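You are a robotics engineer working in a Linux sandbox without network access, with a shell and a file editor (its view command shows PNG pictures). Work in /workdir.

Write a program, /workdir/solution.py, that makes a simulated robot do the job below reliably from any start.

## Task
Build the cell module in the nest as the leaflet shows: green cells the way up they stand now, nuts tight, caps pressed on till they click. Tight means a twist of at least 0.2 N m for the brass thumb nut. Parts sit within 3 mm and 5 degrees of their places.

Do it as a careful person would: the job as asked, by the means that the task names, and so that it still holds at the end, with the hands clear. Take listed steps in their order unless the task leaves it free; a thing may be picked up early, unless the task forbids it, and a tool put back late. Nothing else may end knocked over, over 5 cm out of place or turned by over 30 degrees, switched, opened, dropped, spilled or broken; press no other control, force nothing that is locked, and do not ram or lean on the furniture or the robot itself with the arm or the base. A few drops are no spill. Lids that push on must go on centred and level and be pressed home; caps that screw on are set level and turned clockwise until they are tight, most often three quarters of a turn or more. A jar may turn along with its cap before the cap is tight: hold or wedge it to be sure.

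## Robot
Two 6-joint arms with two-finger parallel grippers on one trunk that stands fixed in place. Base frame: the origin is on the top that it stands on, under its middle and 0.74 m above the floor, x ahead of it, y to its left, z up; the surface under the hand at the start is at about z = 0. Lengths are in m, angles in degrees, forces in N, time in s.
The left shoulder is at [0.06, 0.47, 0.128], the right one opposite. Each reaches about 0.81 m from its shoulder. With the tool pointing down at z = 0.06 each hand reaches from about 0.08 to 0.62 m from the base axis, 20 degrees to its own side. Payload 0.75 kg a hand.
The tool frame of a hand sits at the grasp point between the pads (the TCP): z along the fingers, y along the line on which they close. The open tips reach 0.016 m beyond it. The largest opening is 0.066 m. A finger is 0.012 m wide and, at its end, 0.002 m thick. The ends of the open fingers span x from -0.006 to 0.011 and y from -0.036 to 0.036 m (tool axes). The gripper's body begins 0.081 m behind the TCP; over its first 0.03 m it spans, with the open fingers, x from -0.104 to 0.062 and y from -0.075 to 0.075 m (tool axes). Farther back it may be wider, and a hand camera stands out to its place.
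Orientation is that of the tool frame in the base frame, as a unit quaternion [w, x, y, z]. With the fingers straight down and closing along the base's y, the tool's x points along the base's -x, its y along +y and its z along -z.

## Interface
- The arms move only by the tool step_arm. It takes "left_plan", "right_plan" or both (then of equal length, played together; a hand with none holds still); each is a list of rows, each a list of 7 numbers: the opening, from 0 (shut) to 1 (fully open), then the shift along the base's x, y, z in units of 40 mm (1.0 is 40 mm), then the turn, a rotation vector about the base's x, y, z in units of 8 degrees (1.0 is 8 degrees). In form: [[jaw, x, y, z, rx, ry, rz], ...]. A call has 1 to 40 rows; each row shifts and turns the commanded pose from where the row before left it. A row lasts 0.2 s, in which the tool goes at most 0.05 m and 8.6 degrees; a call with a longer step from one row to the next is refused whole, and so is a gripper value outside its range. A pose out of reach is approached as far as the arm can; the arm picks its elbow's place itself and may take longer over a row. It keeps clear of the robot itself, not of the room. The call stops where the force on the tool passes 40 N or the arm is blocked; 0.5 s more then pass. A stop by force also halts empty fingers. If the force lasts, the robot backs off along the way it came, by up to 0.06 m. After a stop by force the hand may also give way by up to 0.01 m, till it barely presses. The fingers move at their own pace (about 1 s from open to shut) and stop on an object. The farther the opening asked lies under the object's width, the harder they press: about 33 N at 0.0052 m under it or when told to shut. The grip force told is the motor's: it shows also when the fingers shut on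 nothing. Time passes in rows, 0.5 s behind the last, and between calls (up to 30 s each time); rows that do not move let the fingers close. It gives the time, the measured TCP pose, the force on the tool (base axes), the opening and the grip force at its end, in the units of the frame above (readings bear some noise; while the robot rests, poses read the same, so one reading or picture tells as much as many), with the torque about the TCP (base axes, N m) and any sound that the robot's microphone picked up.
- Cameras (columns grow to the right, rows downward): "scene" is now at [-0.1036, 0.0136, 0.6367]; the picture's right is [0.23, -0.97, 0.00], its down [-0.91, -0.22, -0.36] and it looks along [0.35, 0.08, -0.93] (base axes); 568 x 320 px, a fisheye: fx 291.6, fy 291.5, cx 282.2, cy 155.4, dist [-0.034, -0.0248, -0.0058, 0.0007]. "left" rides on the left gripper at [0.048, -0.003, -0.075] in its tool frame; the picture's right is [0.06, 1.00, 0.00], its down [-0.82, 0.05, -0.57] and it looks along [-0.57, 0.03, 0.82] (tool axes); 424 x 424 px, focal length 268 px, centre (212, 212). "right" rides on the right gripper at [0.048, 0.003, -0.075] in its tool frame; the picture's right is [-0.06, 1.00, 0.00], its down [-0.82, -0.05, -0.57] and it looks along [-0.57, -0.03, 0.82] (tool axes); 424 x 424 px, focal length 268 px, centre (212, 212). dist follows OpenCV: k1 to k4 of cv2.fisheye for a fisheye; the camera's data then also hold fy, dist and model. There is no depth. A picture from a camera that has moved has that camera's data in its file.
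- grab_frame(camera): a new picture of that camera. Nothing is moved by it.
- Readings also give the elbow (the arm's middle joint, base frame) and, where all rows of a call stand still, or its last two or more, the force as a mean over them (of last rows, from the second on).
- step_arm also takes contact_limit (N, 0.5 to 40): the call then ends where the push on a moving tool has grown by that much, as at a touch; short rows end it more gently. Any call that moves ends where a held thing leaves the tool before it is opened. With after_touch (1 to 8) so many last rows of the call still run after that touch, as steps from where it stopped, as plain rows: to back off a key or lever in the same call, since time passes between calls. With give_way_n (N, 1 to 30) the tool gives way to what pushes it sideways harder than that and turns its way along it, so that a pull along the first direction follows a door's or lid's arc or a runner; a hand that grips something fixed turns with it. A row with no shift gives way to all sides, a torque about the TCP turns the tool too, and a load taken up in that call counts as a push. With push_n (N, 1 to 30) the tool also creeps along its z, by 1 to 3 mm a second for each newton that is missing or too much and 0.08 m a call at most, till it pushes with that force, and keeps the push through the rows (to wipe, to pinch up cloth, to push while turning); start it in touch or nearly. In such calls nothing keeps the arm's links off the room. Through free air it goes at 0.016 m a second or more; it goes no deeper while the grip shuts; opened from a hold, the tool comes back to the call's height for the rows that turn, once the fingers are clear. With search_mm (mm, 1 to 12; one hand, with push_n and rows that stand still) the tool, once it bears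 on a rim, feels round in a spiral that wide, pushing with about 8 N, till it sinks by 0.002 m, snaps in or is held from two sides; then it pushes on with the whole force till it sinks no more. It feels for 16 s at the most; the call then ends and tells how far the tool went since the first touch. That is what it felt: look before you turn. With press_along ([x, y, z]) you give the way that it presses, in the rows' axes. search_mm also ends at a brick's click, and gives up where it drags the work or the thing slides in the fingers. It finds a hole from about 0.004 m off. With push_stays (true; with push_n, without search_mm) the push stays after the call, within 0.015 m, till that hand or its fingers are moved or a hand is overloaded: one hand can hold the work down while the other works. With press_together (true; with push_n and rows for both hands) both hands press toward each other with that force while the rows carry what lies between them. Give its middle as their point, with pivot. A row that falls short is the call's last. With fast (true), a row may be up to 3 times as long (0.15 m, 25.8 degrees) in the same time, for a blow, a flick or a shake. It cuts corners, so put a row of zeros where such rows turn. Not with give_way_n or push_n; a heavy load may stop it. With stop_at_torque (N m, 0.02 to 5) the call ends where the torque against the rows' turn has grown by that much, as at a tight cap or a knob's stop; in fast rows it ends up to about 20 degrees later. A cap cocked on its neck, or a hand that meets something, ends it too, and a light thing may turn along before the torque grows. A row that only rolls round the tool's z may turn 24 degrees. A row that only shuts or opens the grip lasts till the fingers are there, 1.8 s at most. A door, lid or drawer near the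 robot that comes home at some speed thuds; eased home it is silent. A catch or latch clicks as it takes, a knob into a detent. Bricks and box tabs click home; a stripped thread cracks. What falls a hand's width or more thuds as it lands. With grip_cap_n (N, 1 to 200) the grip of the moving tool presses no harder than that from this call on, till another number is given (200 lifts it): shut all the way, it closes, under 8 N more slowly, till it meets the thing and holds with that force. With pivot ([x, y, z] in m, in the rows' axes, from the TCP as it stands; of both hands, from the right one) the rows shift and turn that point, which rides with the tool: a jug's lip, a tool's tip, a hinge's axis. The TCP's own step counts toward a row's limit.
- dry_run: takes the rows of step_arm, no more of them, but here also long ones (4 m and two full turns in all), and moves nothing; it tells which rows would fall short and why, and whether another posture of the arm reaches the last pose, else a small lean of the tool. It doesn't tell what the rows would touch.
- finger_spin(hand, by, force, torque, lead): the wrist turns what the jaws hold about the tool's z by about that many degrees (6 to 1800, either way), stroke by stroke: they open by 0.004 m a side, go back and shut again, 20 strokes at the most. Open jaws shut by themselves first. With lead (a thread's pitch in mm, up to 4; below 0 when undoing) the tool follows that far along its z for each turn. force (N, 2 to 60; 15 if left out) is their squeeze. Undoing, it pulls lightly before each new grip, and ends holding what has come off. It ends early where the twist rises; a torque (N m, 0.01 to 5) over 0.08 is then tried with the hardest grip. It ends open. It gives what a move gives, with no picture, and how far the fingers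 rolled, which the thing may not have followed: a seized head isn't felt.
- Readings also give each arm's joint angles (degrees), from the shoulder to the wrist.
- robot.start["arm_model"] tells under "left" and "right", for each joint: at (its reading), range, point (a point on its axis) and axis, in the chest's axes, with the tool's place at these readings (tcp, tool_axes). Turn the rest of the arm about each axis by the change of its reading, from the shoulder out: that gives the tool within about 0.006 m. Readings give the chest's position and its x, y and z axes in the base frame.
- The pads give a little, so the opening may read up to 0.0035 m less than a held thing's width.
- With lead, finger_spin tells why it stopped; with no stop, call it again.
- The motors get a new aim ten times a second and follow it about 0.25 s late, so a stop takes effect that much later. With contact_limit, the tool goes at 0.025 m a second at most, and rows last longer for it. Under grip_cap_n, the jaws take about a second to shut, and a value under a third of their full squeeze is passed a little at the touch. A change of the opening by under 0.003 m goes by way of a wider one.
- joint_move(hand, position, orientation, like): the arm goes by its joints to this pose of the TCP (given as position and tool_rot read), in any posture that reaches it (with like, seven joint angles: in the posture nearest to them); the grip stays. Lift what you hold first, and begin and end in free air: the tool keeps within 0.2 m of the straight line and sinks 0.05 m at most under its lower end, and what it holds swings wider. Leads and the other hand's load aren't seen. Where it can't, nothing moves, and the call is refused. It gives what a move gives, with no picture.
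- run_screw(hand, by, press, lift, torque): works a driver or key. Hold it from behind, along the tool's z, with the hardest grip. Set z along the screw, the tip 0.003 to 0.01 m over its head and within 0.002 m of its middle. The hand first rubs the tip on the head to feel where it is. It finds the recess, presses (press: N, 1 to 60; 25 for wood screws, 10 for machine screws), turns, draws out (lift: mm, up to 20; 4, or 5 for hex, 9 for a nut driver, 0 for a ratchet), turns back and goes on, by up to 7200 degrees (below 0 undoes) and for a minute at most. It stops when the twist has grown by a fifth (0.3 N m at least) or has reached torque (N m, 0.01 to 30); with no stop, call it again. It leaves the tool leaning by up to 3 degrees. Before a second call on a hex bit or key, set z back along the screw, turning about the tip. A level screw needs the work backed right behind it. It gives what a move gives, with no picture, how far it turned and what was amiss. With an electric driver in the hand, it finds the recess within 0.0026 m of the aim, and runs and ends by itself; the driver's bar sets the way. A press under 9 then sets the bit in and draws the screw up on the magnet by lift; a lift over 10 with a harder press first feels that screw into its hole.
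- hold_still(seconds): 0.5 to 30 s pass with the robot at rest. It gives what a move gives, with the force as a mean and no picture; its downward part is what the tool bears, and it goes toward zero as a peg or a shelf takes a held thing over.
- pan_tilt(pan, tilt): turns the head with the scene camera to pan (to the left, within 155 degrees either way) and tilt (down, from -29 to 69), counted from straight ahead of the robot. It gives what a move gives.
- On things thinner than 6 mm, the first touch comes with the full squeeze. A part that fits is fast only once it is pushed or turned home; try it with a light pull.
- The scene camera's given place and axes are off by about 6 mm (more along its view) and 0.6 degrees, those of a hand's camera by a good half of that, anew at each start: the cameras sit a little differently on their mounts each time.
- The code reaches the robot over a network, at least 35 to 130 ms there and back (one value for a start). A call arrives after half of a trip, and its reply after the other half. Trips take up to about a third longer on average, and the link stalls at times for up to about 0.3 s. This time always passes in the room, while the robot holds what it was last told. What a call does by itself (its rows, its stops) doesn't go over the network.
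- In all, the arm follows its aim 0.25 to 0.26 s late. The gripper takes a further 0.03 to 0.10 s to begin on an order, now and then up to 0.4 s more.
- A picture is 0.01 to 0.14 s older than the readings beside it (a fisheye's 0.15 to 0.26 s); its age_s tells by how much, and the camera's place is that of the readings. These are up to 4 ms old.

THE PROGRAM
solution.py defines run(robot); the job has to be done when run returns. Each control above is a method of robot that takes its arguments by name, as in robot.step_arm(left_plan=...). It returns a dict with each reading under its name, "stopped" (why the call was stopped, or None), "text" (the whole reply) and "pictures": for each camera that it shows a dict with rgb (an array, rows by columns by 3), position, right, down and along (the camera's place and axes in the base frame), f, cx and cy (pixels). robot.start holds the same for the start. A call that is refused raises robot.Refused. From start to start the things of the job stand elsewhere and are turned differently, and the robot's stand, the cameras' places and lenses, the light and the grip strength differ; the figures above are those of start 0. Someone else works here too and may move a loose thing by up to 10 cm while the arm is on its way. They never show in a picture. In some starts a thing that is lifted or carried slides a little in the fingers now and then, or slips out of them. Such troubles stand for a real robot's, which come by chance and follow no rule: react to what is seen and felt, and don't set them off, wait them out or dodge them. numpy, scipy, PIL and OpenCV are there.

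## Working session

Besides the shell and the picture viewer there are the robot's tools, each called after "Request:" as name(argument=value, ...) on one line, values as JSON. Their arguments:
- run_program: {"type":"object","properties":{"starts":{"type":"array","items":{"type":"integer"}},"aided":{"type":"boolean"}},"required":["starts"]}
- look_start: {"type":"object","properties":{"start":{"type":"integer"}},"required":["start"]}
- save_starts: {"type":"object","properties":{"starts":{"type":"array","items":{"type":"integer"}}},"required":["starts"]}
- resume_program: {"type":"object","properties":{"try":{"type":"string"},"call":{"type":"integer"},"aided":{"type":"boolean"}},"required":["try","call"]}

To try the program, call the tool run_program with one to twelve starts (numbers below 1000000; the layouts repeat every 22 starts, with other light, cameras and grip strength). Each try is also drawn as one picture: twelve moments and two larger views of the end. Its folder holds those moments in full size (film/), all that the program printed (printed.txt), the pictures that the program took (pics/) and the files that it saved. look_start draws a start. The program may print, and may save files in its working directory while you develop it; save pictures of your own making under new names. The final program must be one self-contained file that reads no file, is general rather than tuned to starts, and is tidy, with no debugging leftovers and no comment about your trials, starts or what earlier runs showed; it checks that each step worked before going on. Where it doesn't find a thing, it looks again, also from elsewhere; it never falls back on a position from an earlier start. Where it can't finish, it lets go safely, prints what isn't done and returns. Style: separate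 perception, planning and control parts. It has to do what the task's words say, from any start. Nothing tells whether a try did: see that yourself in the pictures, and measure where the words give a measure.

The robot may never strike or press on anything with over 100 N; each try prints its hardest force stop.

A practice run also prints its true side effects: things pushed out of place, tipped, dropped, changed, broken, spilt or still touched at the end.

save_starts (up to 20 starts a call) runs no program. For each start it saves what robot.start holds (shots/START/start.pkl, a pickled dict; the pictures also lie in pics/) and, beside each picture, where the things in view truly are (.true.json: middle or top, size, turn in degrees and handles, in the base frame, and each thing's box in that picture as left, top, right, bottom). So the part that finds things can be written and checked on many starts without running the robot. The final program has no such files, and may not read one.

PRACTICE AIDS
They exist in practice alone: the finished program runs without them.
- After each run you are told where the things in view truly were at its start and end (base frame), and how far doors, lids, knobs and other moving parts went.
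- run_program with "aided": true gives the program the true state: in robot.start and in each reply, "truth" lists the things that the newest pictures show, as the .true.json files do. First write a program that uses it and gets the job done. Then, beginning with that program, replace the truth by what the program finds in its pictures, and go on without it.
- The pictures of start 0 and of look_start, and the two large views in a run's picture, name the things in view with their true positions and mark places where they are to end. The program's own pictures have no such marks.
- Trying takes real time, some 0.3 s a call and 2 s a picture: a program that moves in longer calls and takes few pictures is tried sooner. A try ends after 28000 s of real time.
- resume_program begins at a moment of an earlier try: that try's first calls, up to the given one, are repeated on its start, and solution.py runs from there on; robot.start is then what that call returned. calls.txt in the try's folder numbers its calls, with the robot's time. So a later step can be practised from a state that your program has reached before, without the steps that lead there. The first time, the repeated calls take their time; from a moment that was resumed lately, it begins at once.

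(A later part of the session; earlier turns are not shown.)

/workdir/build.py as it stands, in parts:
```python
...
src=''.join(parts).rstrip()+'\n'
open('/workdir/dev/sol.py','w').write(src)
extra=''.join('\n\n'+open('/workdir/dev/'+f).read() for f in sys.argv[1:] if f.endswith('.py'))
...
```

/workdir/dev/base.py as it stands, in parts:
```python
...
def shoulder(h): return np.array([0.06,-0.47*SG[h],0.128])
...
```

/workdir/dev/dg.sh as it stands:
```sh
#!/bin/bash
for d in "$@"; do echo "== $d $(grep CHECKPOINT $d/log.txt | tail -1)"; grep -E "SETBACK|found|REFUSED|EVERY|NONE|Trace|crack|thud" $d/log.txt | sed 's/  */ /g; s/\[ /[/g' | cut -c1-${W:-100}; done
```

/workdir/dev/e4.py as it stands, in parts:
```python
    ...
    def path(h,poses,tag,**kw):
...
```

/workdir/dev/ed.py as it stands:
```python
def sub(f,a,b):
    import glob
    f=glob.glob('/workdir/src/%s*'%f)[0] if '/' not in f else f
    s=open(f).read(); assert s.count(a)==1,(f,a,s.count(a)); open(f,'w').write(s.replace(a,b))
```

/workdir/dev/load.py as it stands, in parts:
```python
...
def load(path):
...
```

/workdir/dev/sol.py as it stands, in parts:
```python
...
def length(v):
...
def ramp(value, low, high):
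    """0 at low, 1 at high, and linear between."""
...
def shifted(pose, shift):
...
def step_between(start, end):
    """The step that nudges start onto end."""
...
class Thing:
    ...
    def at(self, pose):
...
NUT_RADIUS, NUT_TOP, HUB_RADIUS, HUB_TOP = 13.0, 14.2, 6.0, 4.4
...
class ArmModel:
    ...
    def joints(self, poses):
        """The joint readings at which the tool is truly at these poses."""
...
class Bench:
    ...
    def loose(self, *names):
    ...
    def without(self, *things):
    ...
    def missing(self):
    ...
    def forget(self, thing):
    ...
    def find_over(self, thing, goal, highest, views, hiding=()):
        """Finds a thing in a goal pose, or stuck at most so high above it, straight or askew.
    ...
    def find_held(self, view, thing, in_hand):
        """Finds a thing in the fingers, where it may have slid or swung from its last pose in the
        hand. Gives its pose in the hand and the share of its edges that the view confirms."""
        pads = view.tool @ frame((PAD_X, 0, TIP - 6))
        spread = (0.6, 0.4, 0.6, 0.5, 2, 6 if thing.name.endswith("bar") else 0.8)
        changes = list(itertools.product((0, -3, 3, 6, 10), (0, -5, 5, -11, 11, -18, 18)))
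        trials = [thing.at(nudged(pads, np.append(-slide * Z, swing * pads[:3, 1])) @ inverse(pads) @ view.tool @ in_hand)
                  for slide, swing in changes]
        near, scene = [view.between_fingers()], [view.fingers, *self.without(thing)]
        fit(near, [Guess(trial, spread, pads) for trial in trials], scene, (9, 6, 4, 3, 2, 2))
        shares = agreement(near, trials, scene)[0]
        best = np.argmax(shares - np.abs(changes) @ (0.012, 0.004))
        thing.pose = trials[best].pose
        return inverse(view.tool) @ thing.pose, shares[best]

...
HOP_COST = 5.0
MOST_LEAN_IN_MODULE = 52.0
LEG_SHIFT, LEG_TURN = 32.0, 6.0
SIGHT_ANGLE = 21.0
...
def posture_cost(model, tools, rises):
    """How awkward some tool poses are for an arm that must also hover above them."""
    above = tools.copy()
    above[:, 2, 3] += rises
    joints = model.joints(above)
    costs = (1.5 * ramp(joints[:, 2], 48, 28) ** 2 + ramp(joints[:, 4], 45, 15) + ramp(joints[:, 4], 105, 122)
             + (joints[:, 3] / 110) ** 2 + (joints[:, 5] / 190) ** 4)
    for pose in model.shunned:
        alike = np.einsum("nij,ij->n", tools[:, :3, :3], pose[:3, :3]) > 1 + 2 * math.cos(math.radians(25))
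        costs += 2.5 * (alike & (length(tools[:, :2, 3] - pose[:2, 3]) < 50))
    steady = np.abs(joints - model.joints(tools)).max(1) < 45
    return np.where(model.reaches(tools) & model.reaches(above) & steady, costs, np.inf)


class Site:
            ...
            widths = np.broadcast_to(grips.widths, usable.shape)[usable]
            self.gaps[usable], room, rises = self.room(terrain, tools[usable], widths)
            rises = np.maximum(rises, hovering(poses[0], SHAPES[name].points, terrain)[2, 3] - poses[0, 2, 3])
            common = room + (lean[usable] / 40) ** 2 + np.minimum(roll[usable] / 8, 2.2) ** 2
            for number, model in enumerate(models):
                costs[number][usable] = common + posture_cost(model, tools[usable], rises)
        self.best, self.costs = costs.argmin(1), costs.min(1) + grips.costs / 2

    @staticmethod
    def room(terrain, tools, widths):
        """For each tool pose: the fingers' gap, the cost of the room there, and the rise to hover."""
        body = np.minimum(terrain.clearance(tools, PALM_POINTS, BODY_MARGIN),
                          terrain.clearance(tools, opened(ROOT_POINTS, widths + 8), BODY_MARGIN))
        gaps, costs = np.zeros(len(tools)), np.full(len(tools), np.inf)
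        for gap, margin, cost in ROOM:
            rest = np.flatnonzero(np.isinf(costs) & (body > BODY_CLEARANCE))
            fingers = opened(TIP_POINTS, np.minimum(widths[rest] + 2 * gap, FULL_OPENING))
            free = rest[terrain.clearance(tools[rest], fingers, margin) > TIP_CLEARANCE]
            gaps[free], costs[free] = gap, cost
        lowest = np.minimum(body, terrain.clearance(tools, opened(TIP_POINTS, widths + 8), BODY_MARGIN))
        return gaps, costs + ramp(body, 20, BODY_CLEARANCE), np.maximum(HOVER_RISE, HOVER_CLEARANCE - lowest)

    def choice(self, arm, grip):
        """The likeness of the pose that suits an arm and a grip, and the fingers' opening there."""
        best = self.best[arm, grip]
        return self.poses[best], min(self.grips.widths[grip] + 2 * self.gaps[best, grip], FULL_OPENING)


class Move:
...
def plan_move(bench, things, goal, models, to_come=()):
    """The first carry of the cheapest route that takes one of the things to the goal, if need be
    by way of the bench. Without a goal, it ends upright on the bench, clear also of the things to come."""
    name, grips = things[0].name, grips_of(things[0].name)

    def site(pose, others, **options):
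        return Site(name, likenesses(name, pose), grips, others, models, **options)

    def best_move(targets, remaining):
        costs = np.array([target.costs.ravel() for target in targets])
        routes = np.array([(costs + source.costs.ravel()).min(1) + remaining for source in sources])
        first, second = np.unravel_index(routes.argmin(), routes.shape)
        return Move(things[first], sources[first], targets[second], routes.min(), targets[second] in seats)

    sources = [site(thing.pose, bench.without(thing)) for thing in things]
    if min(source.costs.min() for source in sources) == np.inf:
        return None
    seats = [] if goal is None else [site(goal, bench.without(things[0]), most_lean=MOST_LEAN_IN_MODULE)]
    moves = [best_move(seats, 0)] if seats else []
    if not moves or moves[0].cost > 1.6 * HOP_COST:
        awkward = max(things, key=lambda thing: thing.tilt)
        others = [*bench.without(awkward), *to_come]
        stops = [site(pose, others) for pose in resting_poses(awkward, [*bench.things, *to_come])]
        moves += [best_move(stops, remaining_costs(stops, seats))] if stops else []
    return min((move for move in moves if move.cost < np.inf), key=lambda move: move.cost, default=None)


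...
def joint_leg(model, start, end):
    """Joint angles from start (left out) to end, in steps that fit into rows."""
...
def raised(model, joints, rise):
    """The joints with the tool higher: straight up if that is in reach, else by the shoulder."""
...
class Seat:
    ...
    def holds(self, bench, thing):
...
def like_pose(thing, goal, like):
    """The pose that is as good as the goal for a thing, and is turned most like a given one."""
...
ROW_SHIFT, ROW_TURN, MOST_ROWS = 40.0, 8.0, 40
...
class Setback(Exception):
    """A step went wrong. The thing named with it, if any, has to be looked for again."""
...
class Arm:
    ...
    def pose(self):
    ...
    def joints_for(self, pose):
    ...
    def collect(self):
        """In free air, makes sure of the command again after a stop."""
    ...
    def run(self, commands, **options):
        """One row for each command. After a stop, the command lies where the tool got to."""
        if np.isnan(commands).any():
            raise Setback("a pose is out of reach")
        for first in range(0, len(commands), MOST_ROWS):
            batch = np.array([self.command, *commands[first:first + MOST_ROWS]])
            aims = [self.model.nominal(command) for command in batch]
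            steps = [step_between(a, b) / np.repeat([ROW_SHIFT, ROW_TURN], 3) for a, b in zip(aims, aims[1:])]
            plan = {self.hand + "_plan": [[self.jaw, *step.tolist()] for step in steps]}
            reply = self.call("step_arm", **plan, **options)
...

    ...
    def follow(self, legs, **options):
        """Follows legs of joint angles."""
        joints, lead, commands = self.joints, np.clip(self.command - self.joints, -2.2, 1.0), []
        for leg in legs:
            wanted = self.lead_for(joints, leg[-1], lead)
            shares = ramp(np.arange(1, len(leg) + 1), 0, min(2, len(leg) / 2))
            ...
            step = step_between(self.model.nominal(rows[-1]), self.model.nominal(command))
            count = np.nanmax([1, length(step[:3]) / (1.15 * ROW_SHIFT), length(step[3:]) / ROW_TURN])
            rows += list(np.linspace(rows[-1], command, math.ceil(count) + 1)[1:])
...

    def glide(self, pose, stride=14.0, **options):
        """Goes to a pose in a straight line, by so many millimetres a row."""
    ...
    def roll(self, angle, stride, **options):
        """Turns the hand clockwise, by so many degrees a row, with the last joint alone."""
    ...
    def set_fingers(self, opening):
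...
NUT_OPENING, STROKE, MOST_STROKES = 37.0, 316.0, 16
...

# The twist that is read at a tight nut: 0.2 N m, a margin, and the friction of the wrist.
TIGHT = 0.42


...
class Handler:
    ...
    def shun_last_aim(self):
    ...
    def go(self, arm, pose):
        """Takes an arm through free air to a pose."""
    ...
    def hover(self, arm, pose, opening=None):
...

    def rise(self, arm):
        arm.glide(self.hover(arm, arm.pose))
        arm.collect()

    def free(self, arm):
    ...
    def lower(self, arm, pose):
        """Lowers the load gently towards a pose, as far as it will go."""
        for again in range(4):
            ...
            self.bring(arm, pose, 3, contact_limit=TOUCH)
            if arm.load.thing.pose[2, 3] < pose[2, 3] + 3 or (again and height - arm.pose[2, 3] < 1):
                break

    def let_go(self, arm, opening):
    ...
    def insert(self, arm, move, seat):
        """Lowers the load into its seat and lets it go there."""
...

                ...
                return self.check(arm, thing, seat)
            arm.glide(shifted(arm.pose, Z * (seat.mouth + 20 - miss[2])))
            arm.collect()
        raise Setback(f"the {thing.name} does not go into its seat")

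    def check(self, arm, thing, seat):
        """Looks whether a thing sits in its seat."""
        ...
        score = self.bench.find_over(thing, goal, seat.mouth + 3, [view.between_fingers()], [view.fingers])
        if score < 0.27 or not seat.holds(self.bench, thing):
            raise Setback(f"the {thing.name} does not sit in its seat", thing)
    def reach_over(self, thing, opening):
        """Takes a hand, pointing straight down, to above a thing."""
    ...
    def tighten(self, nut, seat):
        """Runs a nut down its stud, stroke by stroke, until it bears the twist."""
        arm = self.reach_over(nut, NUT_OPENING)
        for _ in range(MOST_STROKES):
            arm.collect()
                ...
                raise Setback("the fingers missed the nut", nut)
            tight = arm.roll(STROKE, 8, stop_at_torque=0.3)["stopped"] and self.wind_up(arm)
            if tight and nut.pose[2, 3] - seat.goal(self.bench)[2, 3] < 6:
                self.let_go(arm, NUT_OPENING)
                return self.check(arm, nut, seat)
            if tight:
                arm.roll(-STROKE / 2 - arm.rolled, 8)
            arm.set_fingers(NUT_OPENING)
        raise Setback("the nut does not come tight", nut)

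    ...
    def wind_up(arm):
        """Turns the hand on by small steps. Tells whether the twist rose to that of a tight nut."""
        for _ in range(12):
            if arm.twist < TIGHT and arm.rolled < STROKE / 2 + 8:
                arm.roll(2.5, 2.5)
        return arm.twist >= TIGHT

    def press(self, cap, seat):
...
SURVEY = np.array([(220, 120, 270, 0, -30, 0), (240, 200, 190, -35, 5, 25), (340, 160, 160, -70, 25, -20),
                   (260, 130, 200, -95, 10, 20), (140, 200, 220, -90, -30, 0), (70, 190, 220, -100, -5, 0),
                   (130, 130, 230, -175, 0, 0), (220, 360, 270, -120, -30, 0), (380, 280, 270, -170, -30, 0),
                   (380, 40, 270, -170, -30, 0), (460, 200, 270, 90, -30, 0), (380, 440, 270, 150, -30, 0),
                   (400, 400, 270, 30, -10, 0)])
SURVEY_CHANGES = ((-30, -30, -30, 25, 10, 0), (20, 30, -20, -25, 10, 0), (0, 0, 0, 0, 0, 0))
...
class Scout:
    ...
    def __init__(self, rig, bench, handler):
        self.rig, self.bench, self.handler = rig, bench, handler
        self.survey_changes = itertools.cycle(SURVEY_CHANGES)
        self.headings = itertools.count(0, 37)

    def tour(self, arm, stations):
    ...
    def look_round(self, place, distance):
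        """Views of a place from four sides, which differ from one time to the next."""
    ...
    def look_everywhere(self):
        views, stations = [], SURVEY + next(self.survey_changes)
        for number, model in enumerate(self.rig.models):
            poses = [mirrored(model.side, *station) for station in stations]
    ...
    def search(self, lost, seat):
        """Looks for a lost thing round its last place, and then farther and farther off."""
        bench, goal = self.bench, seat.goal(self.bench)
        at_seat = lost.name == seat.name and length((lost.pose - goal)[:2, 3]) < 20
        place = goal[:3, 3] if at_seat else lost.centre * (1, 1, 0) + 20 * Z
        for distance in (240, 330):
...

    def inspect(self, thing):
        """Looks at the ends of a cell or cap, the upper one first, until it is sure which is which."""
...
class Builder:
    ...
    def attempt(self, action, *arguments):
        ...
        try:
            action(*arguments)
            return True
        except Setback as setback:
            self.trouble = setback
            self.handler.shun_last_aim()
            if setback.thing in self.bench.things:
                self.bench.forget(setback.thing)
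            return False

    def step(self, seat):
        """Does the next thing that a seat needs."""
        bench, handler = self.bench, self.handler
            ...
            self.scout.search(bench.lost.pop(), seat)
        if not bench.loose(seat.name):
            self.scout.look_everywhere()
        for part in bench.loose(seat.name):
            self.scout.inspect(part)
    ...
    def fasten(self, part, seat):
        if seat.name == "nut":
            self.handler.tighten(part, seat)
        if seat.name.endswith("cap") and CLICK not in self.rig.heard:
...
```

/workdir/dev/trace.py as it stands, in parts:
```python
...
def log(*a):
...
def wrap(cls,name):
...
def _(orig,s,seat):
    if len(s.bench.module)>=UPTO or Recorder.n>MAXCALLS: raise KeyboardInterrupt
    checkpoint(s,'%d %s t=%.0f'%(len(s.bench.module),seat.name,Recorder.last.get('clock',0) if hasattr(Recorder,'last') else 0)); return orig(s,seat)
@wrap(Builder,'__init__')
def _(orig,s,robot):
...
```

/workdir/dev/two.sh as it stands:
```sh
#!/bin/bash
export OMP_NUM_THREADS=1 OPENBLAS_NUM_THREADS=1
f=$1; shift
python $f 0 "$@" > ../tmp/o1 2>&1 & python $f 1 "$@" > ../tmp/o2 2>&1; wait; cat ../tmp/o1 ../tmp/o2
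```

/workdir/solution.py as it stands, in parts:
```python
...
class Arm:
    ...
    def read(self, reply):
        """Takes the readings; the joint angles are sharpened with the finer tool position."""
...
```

```bash
cd /workdir && cp -r src bak/src_06 && cd dev && cat > /tmp/e1.py <<'EOF'
import sys; sys.path.insert(0,'/workdir/dev')
from ed import sub
# NaN guard
sub('50','''        if np.isnan(commands).any():
            raise Setback("a pose is out of reach")
        for first''','''        for first''')
sub('50','''        """Follows legs of joint angles."""
''','''        """Follows legs of joint angles."""
        if any(np.isnan(leg).any() for leg in legs):
            raise Setback("a pose is out of reach")
''')
sub('50','count = np.nanmax([1, length(step[:3]) / (1.15 * ROW_SHIFT), length(step[3:]) / ROW_TURN])','count = max(1, length(step[:3]) / (1.15 * ROW_SHIFT), length(step[3:]) / ROW_TURN)')
# lifting
sub('60','''    def rise(self, arm):
        arm.glide(self.hover(arm, arm.pose))
        arm.collect()
''','''    @staticmethod
    def lift(arm, height):
        """Takes a hand straight up or, at the end of its reach, up by the shoulder."""
        above = shifted(arm.pose, Z * height)
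        if np.isfinite(arm.joints_for(above)).all():
            arm.glide(above)
        else:
            arm.follow([joint_leg(arm.model, arm.joints, raised(arm.model, arm.joints, height))])
        arm.collect()

    def rise(self, arm):
        self.lift(arm, self.hover(arm, arm.pose)[2, 3] - arm.pose[2, 3])
''')
sub('60','''            arm.glide(shifted(arm.pose, Z * (seat.mouth + 20 - miss[2])))
            arm.collect()
''','''            self.lift(arm, seat.mouth + 20 - miss[2])
''')
sub('60','''        """Lowers the load gently towards a pose, as far as it will go."""''','''        """Lowers the load gently towards a pose, as far as it will go without being turned aside."""''')
sub('60','''            if arm.load.thing.pose[2, 3] < pose[2, 3] + 3 or (again and height - arm.pose[2, 3] < 1):
''','''            miss = step_between(pose, arm.load.thing.pose)
            if miss[2] < 3 or length(miss[:2]) > 3 or (again and height - arm.pose[2, 3] < 1):
''')
sub('40','itertools.product((0, -3, 3, 6, 10), (0','itertools.product((0, -3, 3, -7, 6, 10), (0')
sub('60','if score < 0.27 or not seat.holds','if score < (0.45 if thing.name == "cell" else 0.27) or not seat.holds')
# nut
sub('60','''# The twist that is read at a tight nut: 0.2 N m, a margin, and the friction of the wrist.
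TIGHT = 0.42
''','''# The twist that is read at a tight nut: 0.2 N m and the friction of the wrist, with a wide margin
# and, for fingers that keep slipping short of that, with a narrow one.
TIGHT, JUST_TIGHT = 0.42, 0.36
''')
sub('60','''        arm = self.reach_over(nut, NUT_OPENING)
        for _ in range(MOST_STROKES):''','''        arm, needed = self.reach_over(nut, NUT_OPENING), TIGHT
        for _ in range(MOST_STROKES):''')
sub('60','''            tight = arm.roll(STROKE, 8, stop_at_torque=0.3)["stopped"] and self.wind_up(arm)
            if tight and nut.pose[2, 3] - seat.goal(self.bench)[2, 3] < 6:
                self.let_go(arm, NUT_OPENING)
                return self.check(arm, nut, seat)
            if tight:
                arm.roll(-STROKE / 2 - arm.rolled, 8)
            arm.set_fingers(NUT_OPENING)
''','''            if arm.roll(STROKE, 8, stop_at_torque=0.25)["stopped"]:
                if self.wind_up(arm) < needed:
                    needed = max(JUST_TIGHT, needed - 0.02)
                elif nut.pose[2, 3] - seat.goal(self.bench)[2, 3] < 6:
                    self.let_go(arm, NUT_OPENING)
                    return self.check(arm, nut, seat)
                else:
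                    arm.roll(-STROKE / 2 - arm.rolled, 8)
            arm.set_fingers(NUT_OPENING)
''')
sub('60','''        """Turns the hand on by small steps. Tells whether the twist rose to that of a tight nut."""
        for _ in range(12):
            if arm.twist < TIGHT and arm.rolled < STROKE / 2 + 8:
                arm.roll(2.5, 2.5)
        return arm.twist >= TIGHT
''','''        """Turns the hand on by small steps while it holds the nut. Gives the greatest twist."""
        twist = arm.twist
        for _ in range(12):
            if twist < TIGHT and arm.rolled < STROKE / 2 + 8 and arm.opening > 2 * NUT_RADIUS - 5:
                arm.roll(2.5, 2.5)
                twist = max(twist, arm.twist)
        return twist
''')
# planning
sub('45','MOST_LEAN_IN_MODULE = 52.0\n','')
sub('45','''    seats = [] if goal is None else [site(goal, bench.without(things[0]), most_lean=MOST_LEAN_IN_MODULE)]''',
 '''    seats = [] if goal is None else [site(goal, bench.without(things[0]), most_lean=52 if name == "cell" else 36)]''')
sub('45','1.5 * ramp(joints[:, 2], 48, 28) ** 2','2.5 * ramp(joints[:, 2], 70, 28) ** 2')
# scout
sub('70','''        self.survey_changes = itertools.cycle(SURVEY_CHANGES)
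        self.headings = itertools.count(0, 37)
''','''        self.sweeps = [SURVEY + change for change in 3 * SURVEY_CHANGES]
        self.headings, self.last_lost = itertools.count(0, 37), {}
''')
sub('70','''        views, stations = [], SURVEY + next(self.survey_changes)
''','''        if not self.sweeps:
            raise Setback(f"the {' and the '.join(self.bench.missing())} cannot be found")
        views, stations = [], self.sweeps.pop(0)
''')
sub('70','''        bench, goal = self.bench, seat.goal(self.bench)
        at_seat''','''        bench, goal = self.bench, seat.goal(self.bench)
        self.last_lost[lost.name] = lost.at(lost.pose)
        at_seat''')
sub('70','''    def inspect(self, thing):''','''    def search_again(self, seat):
        if seat.name in self.last_lost:
            self.search(self.last_lost[seat.name], seat)
        else:
            self.look_everywhere()

    def check_round(self, part, seat):
        """Looks from all sides whether a part sits in its seat."""
        goal = like_pose(part, seat.goal(self.bench), part.pose)
        score = self.bench.find_over(part, goal, seat.mouth + 3, self.look_round(goal[:3, 3], 240))
        if score < 0.27 or not seat.holds(self.bench, part):
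            raise Setback(f"the {part.name} does not sit in its seat", part)

    def inspect(self, thing):''')
sub('70','''        if not bench.loose(seat.name):
            self.scout.look_everywhere()
''','''        if not bench.loose(seat.name):
            self.scout.search_again(seat)
''')
sub('70','''        if seat.name == "nut":
            self.handler.tighten''','''        if seat.name.endswith("bar"):
            self.scout.check_round(part, seat)
        if seat.name == "nut":
            self.handler.tighten''')
sub('70','''            action(*arguments)
            return True
        except Setback as setback:
            self.trouble = setback
            self.handler.shun_last_aim()
            if setback.thing in self.bench.things:
                self.bench.forget(setback.thing)
            return False
''','''            action(*arguments)
            return True
        except Setback as setback:
            self.trouble = setback
        except (ArithmeticError, LookupError, ValueError) as error:
            self.trouble = Setback(f"a reckoning failed ({error})")
        self.handler.shun_last_aim()
        if self.trouble.thing in self.bench.things:
            self.bench.forget(self.trouble.thing)
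        return False
''')
sub('/workdir/dev/trace.py','''; return orig(s,seat)
@wrap(Builder,'__init__')''','''
    try: return orig(s,seat)
    except Setback: raise
    except Exception: log(traceback.format_exc()); print(traceback.format_exc()[-600:]); raise
@wrap(Builder,'__init__')''')
EOF
python /tmp/e1.py && cd .. && python build.py lib && cd dev && grep -n "NUT_RADIUS\|def at\b\|def at(" sol.py | head && time bash two.sh p3.py
```

```text
357:    def at(self, pose):
373:NUT_RADIUS, NUT_TOP, HUB_RADIUS, HUB_TOP = 13.0, 14.2, 6.0, 4.4
450:    return Shape([drum(NUT_RADIUS, (HUB_TOP, NUT_TOP)), drum(HUB_RADIUS, (0, HUB_TOP))],
451:                 [rim(HUB_TOP * Z, NUT_RADIUS, -Z, "brass", 28), rim(NUT_TOP * Z, NUT_RADIUS, Z, "brass", 28),
453:                  rod(0, NUT_RADIUS, (HUB_TOP + 1, NUT_TOP - 1), "brass"), rim(0 * Z, HUB_RADIUS, -Z, "either", 12)], "brass")
1091:    middles = finder.lumps(shape.tint, np.arange(7, 44, 4.0), NUT_RADIUS if name == "nut" else CAP_RADIUS, 0.4, hidden)
1452:        return [(z * Z, Y, 2 * NUT_RADIUS, beyond, cost) for z, beyond, cost in ((9, 5, 0), (10, 3.5, 1.5), (9, 2, 4))]
2233:            if not self.pinch(arm, 2 * NUT_RADIUS, NUT_OPENING):
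2251:            if twist < TIGHT and arm.rolled < STROKE / 2 + 8 and arm.opening > 2 * NUT_RADIUS - 5:
0 22s aluR8/0 w10 t0 c0.2 plaR0/0 w58 t0 c0.0
2 20s celL0/0 w18 t90 c10.6 celL53/38 w18 t0 c5.0 | aluR1/0 w10 t0 c0.0 plaR0/0 w58 t0 c0.0
4 28s celL30/60 w18 t0 c9.8 celR8/8 w18 t0 c0.7 | celL7/8 w18 t90 c11.7 celR52/38 w18 t0 c4.4 | blaL8/7 w18 t90 c16.2 blaL53/38 w18 t0 c9.3 blaL0/0 w18 t0 c0.0
6 25s aluR7/0 w10 t0 c0.1 plaR10/10 w58 t0 c0.1 | blaL22/23 w18 t90 c16.5 blaL37/52 w18 t0 c9.2 blaL0/0 w18 t0 c0.0
8 18s 
10 18s celL52/38 w18 t0 c4.9 | aluR1/0 w10 t0 c0.0 plaR0/0 w58 t0 c0.0 | nutL8/8 w26 t0 c5.1 nutR0/0 w26 t0 c0.0
12 15s aluL3/0 w10 t0 c3.4
14 21s redR35/15 w18 t90 c17.4 redR30/60 w18 t0 c11.3 redR0/0 w18 t0 c0.0
16 20s aluL0/0 w10 t0 c0.0 carR20/20 w58 t0 c1.3 | copL20/30 w10 t0 c3.8
18 19s celL17/8 w18 t90 c19.7 celL52/37 w18 t0 c4.3 | celL0/0 w18 t0 c0.0 celL0/0 w18 t0 c0.5
1 20s 
3 17s aluL19/30 w10 t0 c2.9
5 18s aluR11/0 w10 t0 c0.9 plaR0/0 w58 t0 c0.0 | copR10/10 w10 t0 c2.6
7 27s celL0/0 w18 t0 c0.0 celR8/8 w18 t0 c0.6 | aluR10/0 w10 t0 c0.1 plaR10/10 w58 t0 c0.1 | copL19/35 w10 t35 c11.4 copR10/10 w10 t0 c1.6
9 17s 
11 17s celL0/0 w18 t0 c0.0 celL15/15 w18 t0 c1.2
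13 22s aluL0/0 w10 t0 c0.0 carR20/20 w58 t0 c2.0
15 17s celL37/38 w18 t0 c2.8 | copR17/20 w10 t0 c3.9
17 34s aluL19/38 w3 t52 c19.3 carR20/20 w58 t0 c1.1 | celL15/15 w18 t90 c10.4 celR52/38 w18 t0 c4.4
19 21s nutL15/15 w26 t0 c0.3 carR0/0 w58 t0 c0.0 | aluR20/20 w10 t0 c1.5 plaR0/0 w58 t0 c0.0
real	3m30.543s
user	6m28.897s
sys	0m24.691s
```

```bash
cd /workdir && python build.py trace.py MAXCALLS=1300 && python -c "import ast;ast.parse(open('solution.py').read())"
```

```text
(no output)
```

Request:
run_program(starts=[61,51,20,21,48])

```text
start 61: the program ran to its end; ended at 1144 s after 715 calls; force stops 0; side effects: none; picture: runs/027_start61/film.png
truly, at the start (base frame, m): black cell carrier middle [0.078, -0.149, 0.042], turned -141.0 degrees; green battery cell middle [0.438, 0.403, 0.033], turned 74.0 degrees; green battery cell middle [0.279, 0.512, 0.033], turned -32.0 degrees; green battery cell middle [0.105, 0.253, 0.009], turned 3.0 degrees; green battery cell middle [0.458, 0.357, 0.033], turned -94.0 degrees; green battery cell middle [0.15, 0.328, 0.033], turned -116.0 degrees; green battery cell middle [0.422, 0.301, 0.033], turned 135.0 degrees; green battery cell middle [0.396, 0.405, 0.033], turned -48.0 degrees; green battery cell middle [0.163, 0.167, 0.033], turned 9.0 degrees; green battery cell middle [0.181, 0.489, 0.033], turned 131.0 degrees; green battery cell middle [0.45, 0.154, 0.033], turned -77.0 degrees; green battery cell middle [0.091, 0.321, 0.033], turned -113.0 degrees; green battery cell middle [0.152, 0.282, 0.033], turned 148.0 degrees; black top plate middle [0.246, -0.296, 0.009], turned 109.0 degrees; aluminium busbar middle [0.299, 0.107, 0.008], turned 90.0 degrees; copper busbar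 middle [0.381, 0.131, 0.025], turned -90.0 degrees
truly, at the end (base frame, m): black cell carrier middle [0.225, 0.1, 0.054], turned 90.0 degrees; green battery cell middle [0.238, 0.083, 0.049], turned 28.0 degrees; green battery cell middle [0.237, 0.039, 0.049], turned -136.0 degrees; green battery cell middle [0.212, 0.05, 0.049], turned -70.0 degrees; green battery cell middle [0.237, 0.149, 0.049], turned -118.0 degrees; green battery cell middle [0.238, 0.061, 0.049], turned 97.0 degrees; green battery cell middle [0.238, 0.105, 0.049], turned -91.0 degrees; green battery cell middle [0.237, 0.127, 0.049], turned 24.0 degrees; black top plate middle [0.226, 0.099, 0.08], turned 90.0 degrees; aluminium busbar middle [0.225, 0.051, 0.092], turned -91.0 degrees; copper busbar middle [0.226, 0.149, 0.092], turned 90.0 degrees; brass thumb nut middle [0.225, 0.016, 0.092], turned 162.0 degrees; red terminal cap middle [0.225, 0.064, 0.099], turned -151.0 degrees; brass thumb nut middle [0.225, 0.184, 0.092], turned -131.0 degrees; black terminal cap middle [0.226, 0.136, 0.099], turned 27.0 degrees; supply tray middle [0.285, 0.355, 0.011], turned -90.0 degrees
The module is built.

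start 51: the program ran to its end; ended at 1102 s after 702 calls; force stops 0; side effects: none; picture: runs/027_start51/film.png
truly, at the start (base frame, m): black cell carrier middle [0.137, -0.181, 0.042], turned 103.0 degrees; green battery cell middle [0.498, 0.07, 0.033], turned -91.0 degrees; green battery cell middle [0.483, 0.176, 0.033], turned -89.0 degrees; green battery cell middle [0.207, -0.038, 0.033], turned 150.0 degrees; green battery cell middle [0.394, 0.12, 0.015], turned 7.0 degrees; green battery cell middle [0.172, 0.408, 0.033], turned 30.0 degrees; green battery cell middle [0.327, 0.411, 0.033], turned 108.0 degrees; green battery cell middle [0.277, 0.384, 0.033], turned 141.0 degrees; green battery cell middle [0.304, 0.14, 0.033], turned 42.0 degrees; green battery cell middle [0.538, 0.236, 0.033], turned 127.0 degrees; green battery cell middle [0.224, 0.274, 0.033], turned -151.0 degrees; green battery cell middle [0.451, 0.313, 0.033], turned -36.0 degrees; green battery cell middle [0.132, 0.195, 0.033], turned -127.0 degrees; black top plate middle [0.343, -0.284, 0.009], turned -111.0 degrees; aluminium busbar middle [0.324, -0.223, 0.019], turned 165.0 degrees; copper busbar middle [0.454, 0.035, 0.015], turned -87.0 degrees
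truly, at the end (base frame, m): black cell carrier middle [0.275, 0.001, 0.054], turned 90.0 degrees; green battery cell middle [0.262, -0.027, 0.049], turned -105.0 degrees; green battery cell middle [0.287, 0.029, 0.049], turned -120.0 degrees; green battery cell middle [0.287, -0.016, 0.049], turned 153.0 degrees; green battery cell middle [0.262, -0.005, 0.049], turned 122.0 degrees; green battery cell middle [0.263, 0.039, 0.049], turned 110.0 degrees; green battery cell middle [0.262, 0.062, 0.049], turned -80.0 degrees; green battery cell middle [0.287, 0.006, 0.049], turned -161.0 degrees; green battery cell middle [0.262, 0.018, 0.049], turned -83.0 degrees; green battery cell middle [0.287, 0.05, 0.049], turned -110.0 degrees; black top plate middle [0.274, 0.001, 0.08], turned -90.0 degrees; aluminium busbar middle [0.274, -0.048, 0.092], turned -90.0 degrees; copper busbar middle [0.274, 0.049, 0.092], turned 89.0 degrees; brass thumb nut middle [0.275, -0.083, 0.092], turned -66.0 degrees; red terminal cap middle [0.274, -0.035, 0.099], turned 66.0 degrees; brass thumb nut middle [0.275, 0.085, 0.092], turned 91.0 degrees
The module is built.

start 20: the program ran to its end; ended at 978 s after 635 calls; force stops 0; side effects: none; picture: runs/027_start20/film.png
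truly, at the start (base frame, m): black cell carrier middle [0.235, -0.275, 0.042], turned -57.0 degrees; green battery cell middle [0.493, 0.238, 0.033], turned -34.0 degrees; green battery cell middle [0.452, 0.35, 0.033], turned -97.0 degrees; green battery cell middle [0.214, 0.228, 0.033], turned 85.0 degrees; green battery cell middle [0.38, 0.496, 0.033], turned -86.0 degrees; green battery cell middle [0.461, 0.386, 0.033], turned 85.0 degrees; green battery cell middle [0.106, 0.322, 0.033], turned 167.0 degrees; green battery cell middle [0.439, 0.221, 0.033], turned 0.0 degrees; green battery cell middle [0.487, 0.292, 0.033], turned 162.0 degrees; green battery cell middle [0.166, 0.306, 0.033], turned -55.0 degrees; green battery cell middle [0.22, 0.31, 0.033], turned 53.0 degrees; green battery cell middle [0.213, 0.165, 0.033], turned -85.0 degrees; green battery cell middle [0.502, 0.171, 0.033], turned 13.0 degrees; black top plate middle [0.414, -0.342, 0.009], turned 120.0 degrees; aluminium busbar middle [0.389, -0.212, 0.011], turned -134.0 degrees; copper busbar middle [0.459, 0.014, 0.016], turned 19.0 degrees
truly, at the end (base frame, m): black cell carrier middle [0.275, 0.049, 0.054], turned -90.0 degrees; green battery cell middle [0.287, 0.054, 0.049], turned -84.0 degrees; green battery cell middle [0.263, 0.066, 0.049], turned -141.0 degrees; green battery cell middle [0.262, 0.043, 0.049], turned 56.0 degrees; green battery cell middle [0.287, 0.099, 0.049], turned -143.0 degrees; green battery cell middle [0.262, 0.088, 0.049], turned 40.0 degrees; green battery cell middle [0.287, 0.033, 0.049], turned -29.0 degrees; green battery cell middle [0.287, 0.077, 0.049], turned 130.0 degrees; green battery cell middle [0.287, -0.012, 0.049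], turned -68.0 degrees; green battery cell middle [0.263, 0.11, 0.049], turned -67.0 degrees; green battery cell middle [0.287, 0.011, 0.049], turned -70.0 degrees; black top plate middle [0.275, 0.05, 0.08], turned -90.0 degrees; aluminium busbar middle [0.275, 0.001, 0.092], turned -90.0 degrees; copper busbar middle [0.275, 0.099, 0.092], turned 90.0 degrees; brass thumb nut middle [0.275, 0.133, 0.092], turned -45.0 degrees; red terminal cap middle [0.275, 0.014, 0.099], turned -47.0 degrees
The module is built.

start 21: the program ran to its end; ended at 1003 s after 631 calls; force stops 0; side effects: none; picture: runs/027_start21/film.png
truly, at the start (base frame, m): black cell carrier middle [0.225, -0.356, 0.042], turned 99.0 degrees; green battery cell middle [0.386, 0.15, 0.033], turned -95.0 degrees; green battery cell middle [0.287, 0.403, 0.033], turned -106.0 degrees; green battery cell middle [0.185, 0.061, 0.033], turned 33.0 degrees; green battery cell middle [0.098, 0.024, 0.033], turned -76.0 degrees; green battery cell middle [0.221, 0.158, 0.033], turned -117.0 degrees; green battery cell middle [0.226, 0.277, 0.033], turned -16.0 degrees; green battery cell middle [0.212, 0.447, 0.033], turned 150.0 degrees; green battery cell middle [0.466, 0.153, 0.033], turned 73.0 degrees; green battery cell middle [0.488, 0.319, 0.033], turned 179.0 degrees; green battery cell middle [0.143, 0.216, 0.033], turned -120.0 degrees; green battery cell middle [0.383, 0.41, 0.033], turned -147.0 degrees; green battery cell middle [0.223, 0.371, 0.033], turned -178.0 degrees; black top plate middle [0.461, -0.3, 0.009], turned 102.0 degrees; aluminium busbar middle [0.371, -0.217, 0.016], turned -175.0 degrees; copper busbar middle [0.201, -0.057,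 0.011], turned -90.0 degrees
truly, at the end (base frame, m): black cell carrier middle [0.275, 0.0, 0.054], turned 90.0 degrees; green battery cell middle [0.263, -0.028, 0.049], turned -121.0 degrees; green battery cell middle [0.264, 0.061, 0.049], turned 102.0 degrees; green battery cell middle [0.262, -0.05, 0.049], turned -135.0 degrees; green battery cell middle [0.263, 0.016, 0.049], turned -31.0 degrees; green battery cell middle [0.288, 0.049, 0.049], turned 105.0 degrees; green battery cell middle [0.288, 0.027, 0.049], turned 41.0 degrees; green battery cell middle [0.263, 0.039, 0.049], turned 145.0 degrees; green battery cell middle [0.263, -0.005, 0.049], turned -122.0 degrees; green battery cell middle [0.288, 0.005, 0.049], turned 165.0 degrees; black top plate middle [0.275, 0.0, 0.08], turned 90.0 degrees; aluminium busbar middle [0.274, -0.048, 0.092], turned -90.0 degrees; copper busbar middle [0.276, 0.049, 0.092], turned 90.0 degrees; brass thumb nut middle [0.275, -0.084, 0.092], turned 98.0 degrees; red terminal cap middle [0.275, -0.035, 0.099], turned 91.0 degrees; brass thumb nut middle [0.276, 0.084, 0.092], turned -160.0 degrees
The module is built.

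start 48: the program ran to its end; ended at 1326 s after 829 calls; force stops 0; side effects: none; picture: runs/027_start48/film.png
truly, at the start (base frame, m): black cell carrier middle [0.206, -0.23, 0.042], turned 1.0 degrees; green battery cell middle [0.34, 0.413, 0.033], turned 32.0 degrees; green battery cell middle [0.453, 0.209, 0.033], turned 100.0 degrees; green battery cell middle [0.448, 0.289, 0.009], turned -91.0 degrees; green battery cell middle [0.389, 0.405, 0.033], turned 24.0 degrees; green battery cell middle [0.12, 0.196, 0.033], turned -83.0 degrees; green battery cell middle [0.483, 0.132, 0.033], turned 11.0 degrees; green battery cell middle [0.194, 0.258, 0.033], turned 134.0 degrees; green battery cell middle [0.381, 0.111, 0.015], turned 1.0 degrees; green battery cell middle [0.514, 0.307, 0.033], turned -51.0 degrees; green battery cell middle [0.22, 0.436, 0.033], turned 116.0 degrees; green battery cell middle [0.156, -0.049, 0.033], turned -162.0 degrees; green battery cell middle [0.499, 0.222, 0.033], turned -75.0 degrees; black top plate middle [0.439, -0.289, 0.009], turned -77.0 degrees; aluminium busbar middle [0.373, -0.063, 0.017], turned -88.0 degrees; copper busbar middle [0.227, 0.139, 0.02], turned 78.0 degrees
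truly, at the end (base frame, m): black cell carrier middle [0.274, -0.001, 0.054], turned 90.0 degrees; green battery cell middle [0.262, 0.038, 0.049], turned 15.0 degrees; green battery cell middle [0.287, 0.027, 0.049], turned 70.0 degrees; green battery cell middle [0.262, -0.029, 0.049], turned 139.0 degrees; green battery cell middle [0.262, 0.06, 0.049], turned -122.0 degrees; green battery cell middle [0.287, 0.005, 0.049], turned -51.0 degrees; green battery cell middle [0.262, -0.006, 0.049], turned 133.0 degrees; green battery cell middle [0.262, -0.05, 0.049], turned -149.0 degrees; green battery cell middle [0.261, 0.016, 0.049], turned -100.0 degrees; green battery cell middle [0.287, 0.049, 0.049], turned 76.0 degrees; black top plate middle [0.274, -0.001, 0.08], turned -90.0 degrees; aluminium busbar middle [0.275, -0.05, 0.092], turned -89.0 degrees; copper busbar middle [0.275, 0.048, 0.092], turned 90.0 degrees; brass thumb nut middle [0.274, -0.085, 0.092], turned 118.0 degrees; red terminal cap middle [0.274, -0.037, 0.099], turned 107.0 degrees; brass thumb nut middle [0.274, 0.083, 0.092], turned 113.0 degrees
The module is built.
```

```bash
cd /workdir && bash dev/dg.sh runs/027* ; python dev/s7.py '027'; cat dev/s7.py
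```

```text
== runs/027_start20 [635] CHECKPOINT end cpu 135
[85] found nut 0.80 [338.9 147. 2.6] [-6.1 22.7 2.3] tilt 23
[85] found nut 0.78 [452.2 170.5 3.2] [-14.9 29.5 -6.2] tilt 33
== runs/027_start21 [631] CHECKPOINT end cpu 139
== runs/027_start48 [829] CHECKPOINT end cpu 203
[85] found cell 0.85 [414.3 288.2 8.9] [0.7 90. -0.7] tilt 90
[85] found cell 0.83 [378.9 141.9 14.9] [67.9 70.1 -67.9] tilt 90
[85] found black cap 0.80 [459.6 46.1 8.7] [-6.9 89.8 6.9] tilt 90
== runs/027_start51 [702] CHECKPOINT end cpu 156
[85] found cell 0.81 [383.6 157.9 14.9] [64.1 72.5 -64.1] tilt 90
[85] found copper bar 0.81 [439.8 40.3 7.4] [-40.7 38.2 -80.7] tilt 51
[296] SETBACK the arm fell short
[301] SETBACK the arm fell short
[424] SETBACK the fingers missed the copper bar
[433] found copper bar 0.72 [125.1 76.2 -0. ] [0. -0. 133.2] tilt 0
== runs/027_start61 [715] CHECKPOINT end cpu 171
[85] found cell 0.65 [106.4 224.7 8.9] [-71.7 67.7 71.7] tilt 90
[85] found nut 0.71 [284.7 224. 3.2] [0.3 33.1 -0.9] tilt 33
[85] found aluminium bar 0.85 [290.5 108.4 11.4] [82.6 83.6 59.7] tilt 109
[101] SETBACK the aluminium bar is not where it was
[110] found aluminium bar 0.85 [73.7 134.2 0. ] [0. -0. 40.7] tilt 0
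[439] SETBACK the aluminium bar does not sit in its seat
[448] found aluminium bar 0.84 [225.4 50.8 81.1] [0.6 -0.6 -90.2] tilt 1
02720 [501] 306:-0.21/25 -0:0.12/25 1:0.32/25 2:0.40/25 3:0.41/25 2:0.43/25 | up 3.0
02720 [589] 290:-0.24/25 -0:0.24/25 2:0.39/25 2:0.35/25 2:0.41/25 2:0.43/26 | up 3.2
02721 [496] -0:0.23/25 2:0.44/26 | up 1.8
02721 [588] 295:-0.20/26 -0:0.18/26 2:0.31/26 3:0.25/26 3:0.22/26 2:0.15/26 3:0.12/25 2:0.17/25 2:0.25/25 2:0.28/25 2:0.39/25 2:0.37/25 2:0.42/25 | up 2.0
02748 [653] 314:0.22/25 | up 1.7
02748 [664] 72:-0.39/22 -0:0.08/22 1:0.27/22 2:0.46/22 | up 3.2
02748 [748] 0:0.25/26 2:0.30/26 3:0.27/26 2:0.27/26 3:0.34/26 3:0.27/25 2:0.45/25 | up 3.5
02751 [575] 291:-0.15/25 -0:0.20/25 2:0.33/25 3:0.29/25 3:0.23/25 2:0.31/25 2:0.41/25 2:0.43/25 | up 1.7
02751 [659] 291:-0.21/25 -0:0.21/25 1:0.39/25 2:0.35/25 2:0.41/26 2:0.41/26 2:0.48/26 | up 3.7
02761 [536] -0:0.16/25 1:0.39/25 3:0.45/26 | up 1.4
02761 [652] 24:-0.13/26 -0:0.24/26 2:0.31/26 2:0.32/25 3:0.30/26 4:0.12/25 2:0.13/25 2:0.12/25 2:0.16/24 2:0.23/24 2:0.26/24 3:0.19/24 1:0.38/24 | up 4.1
02761 [669] 5:-0.21/25 -0:0.18/25 1:0.36/25 2:0.40/25 4:0.26/24 2:0.28/24 2:0.25/24 3:0.30/24 2:0.23/24 2:0.38/24 2:0.47/24 | up 5.0
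import glob,re,sys
for f in sorted(glob.glob('/workdir/runs/%s_*/log.txt'%sys.argv[1])):
    nm=f.split('/')[-2]; cur=[]; 
    for l in open(f):
        m=re.match(r'\[(\d+)\]\s+rolled (\S+) to (\S+) twist (\S+) (\S+)',l)
        if m and (float(m[2])<300 or abs(float(m[4]))>.2): cur.append('%.0f:%s/%.0f'%(float(m[2]),m[4],float(m[5])))
        elif 'left the tool' in l and 'step_arm' in l: cur.append('LEFT')
        elif 'over nut' in l and cur: print(nm[:3]+nm[9:],l.split()[0],' '.join(cur),'| up',l.split('up ')[1].split()[0]); cur=[]
```

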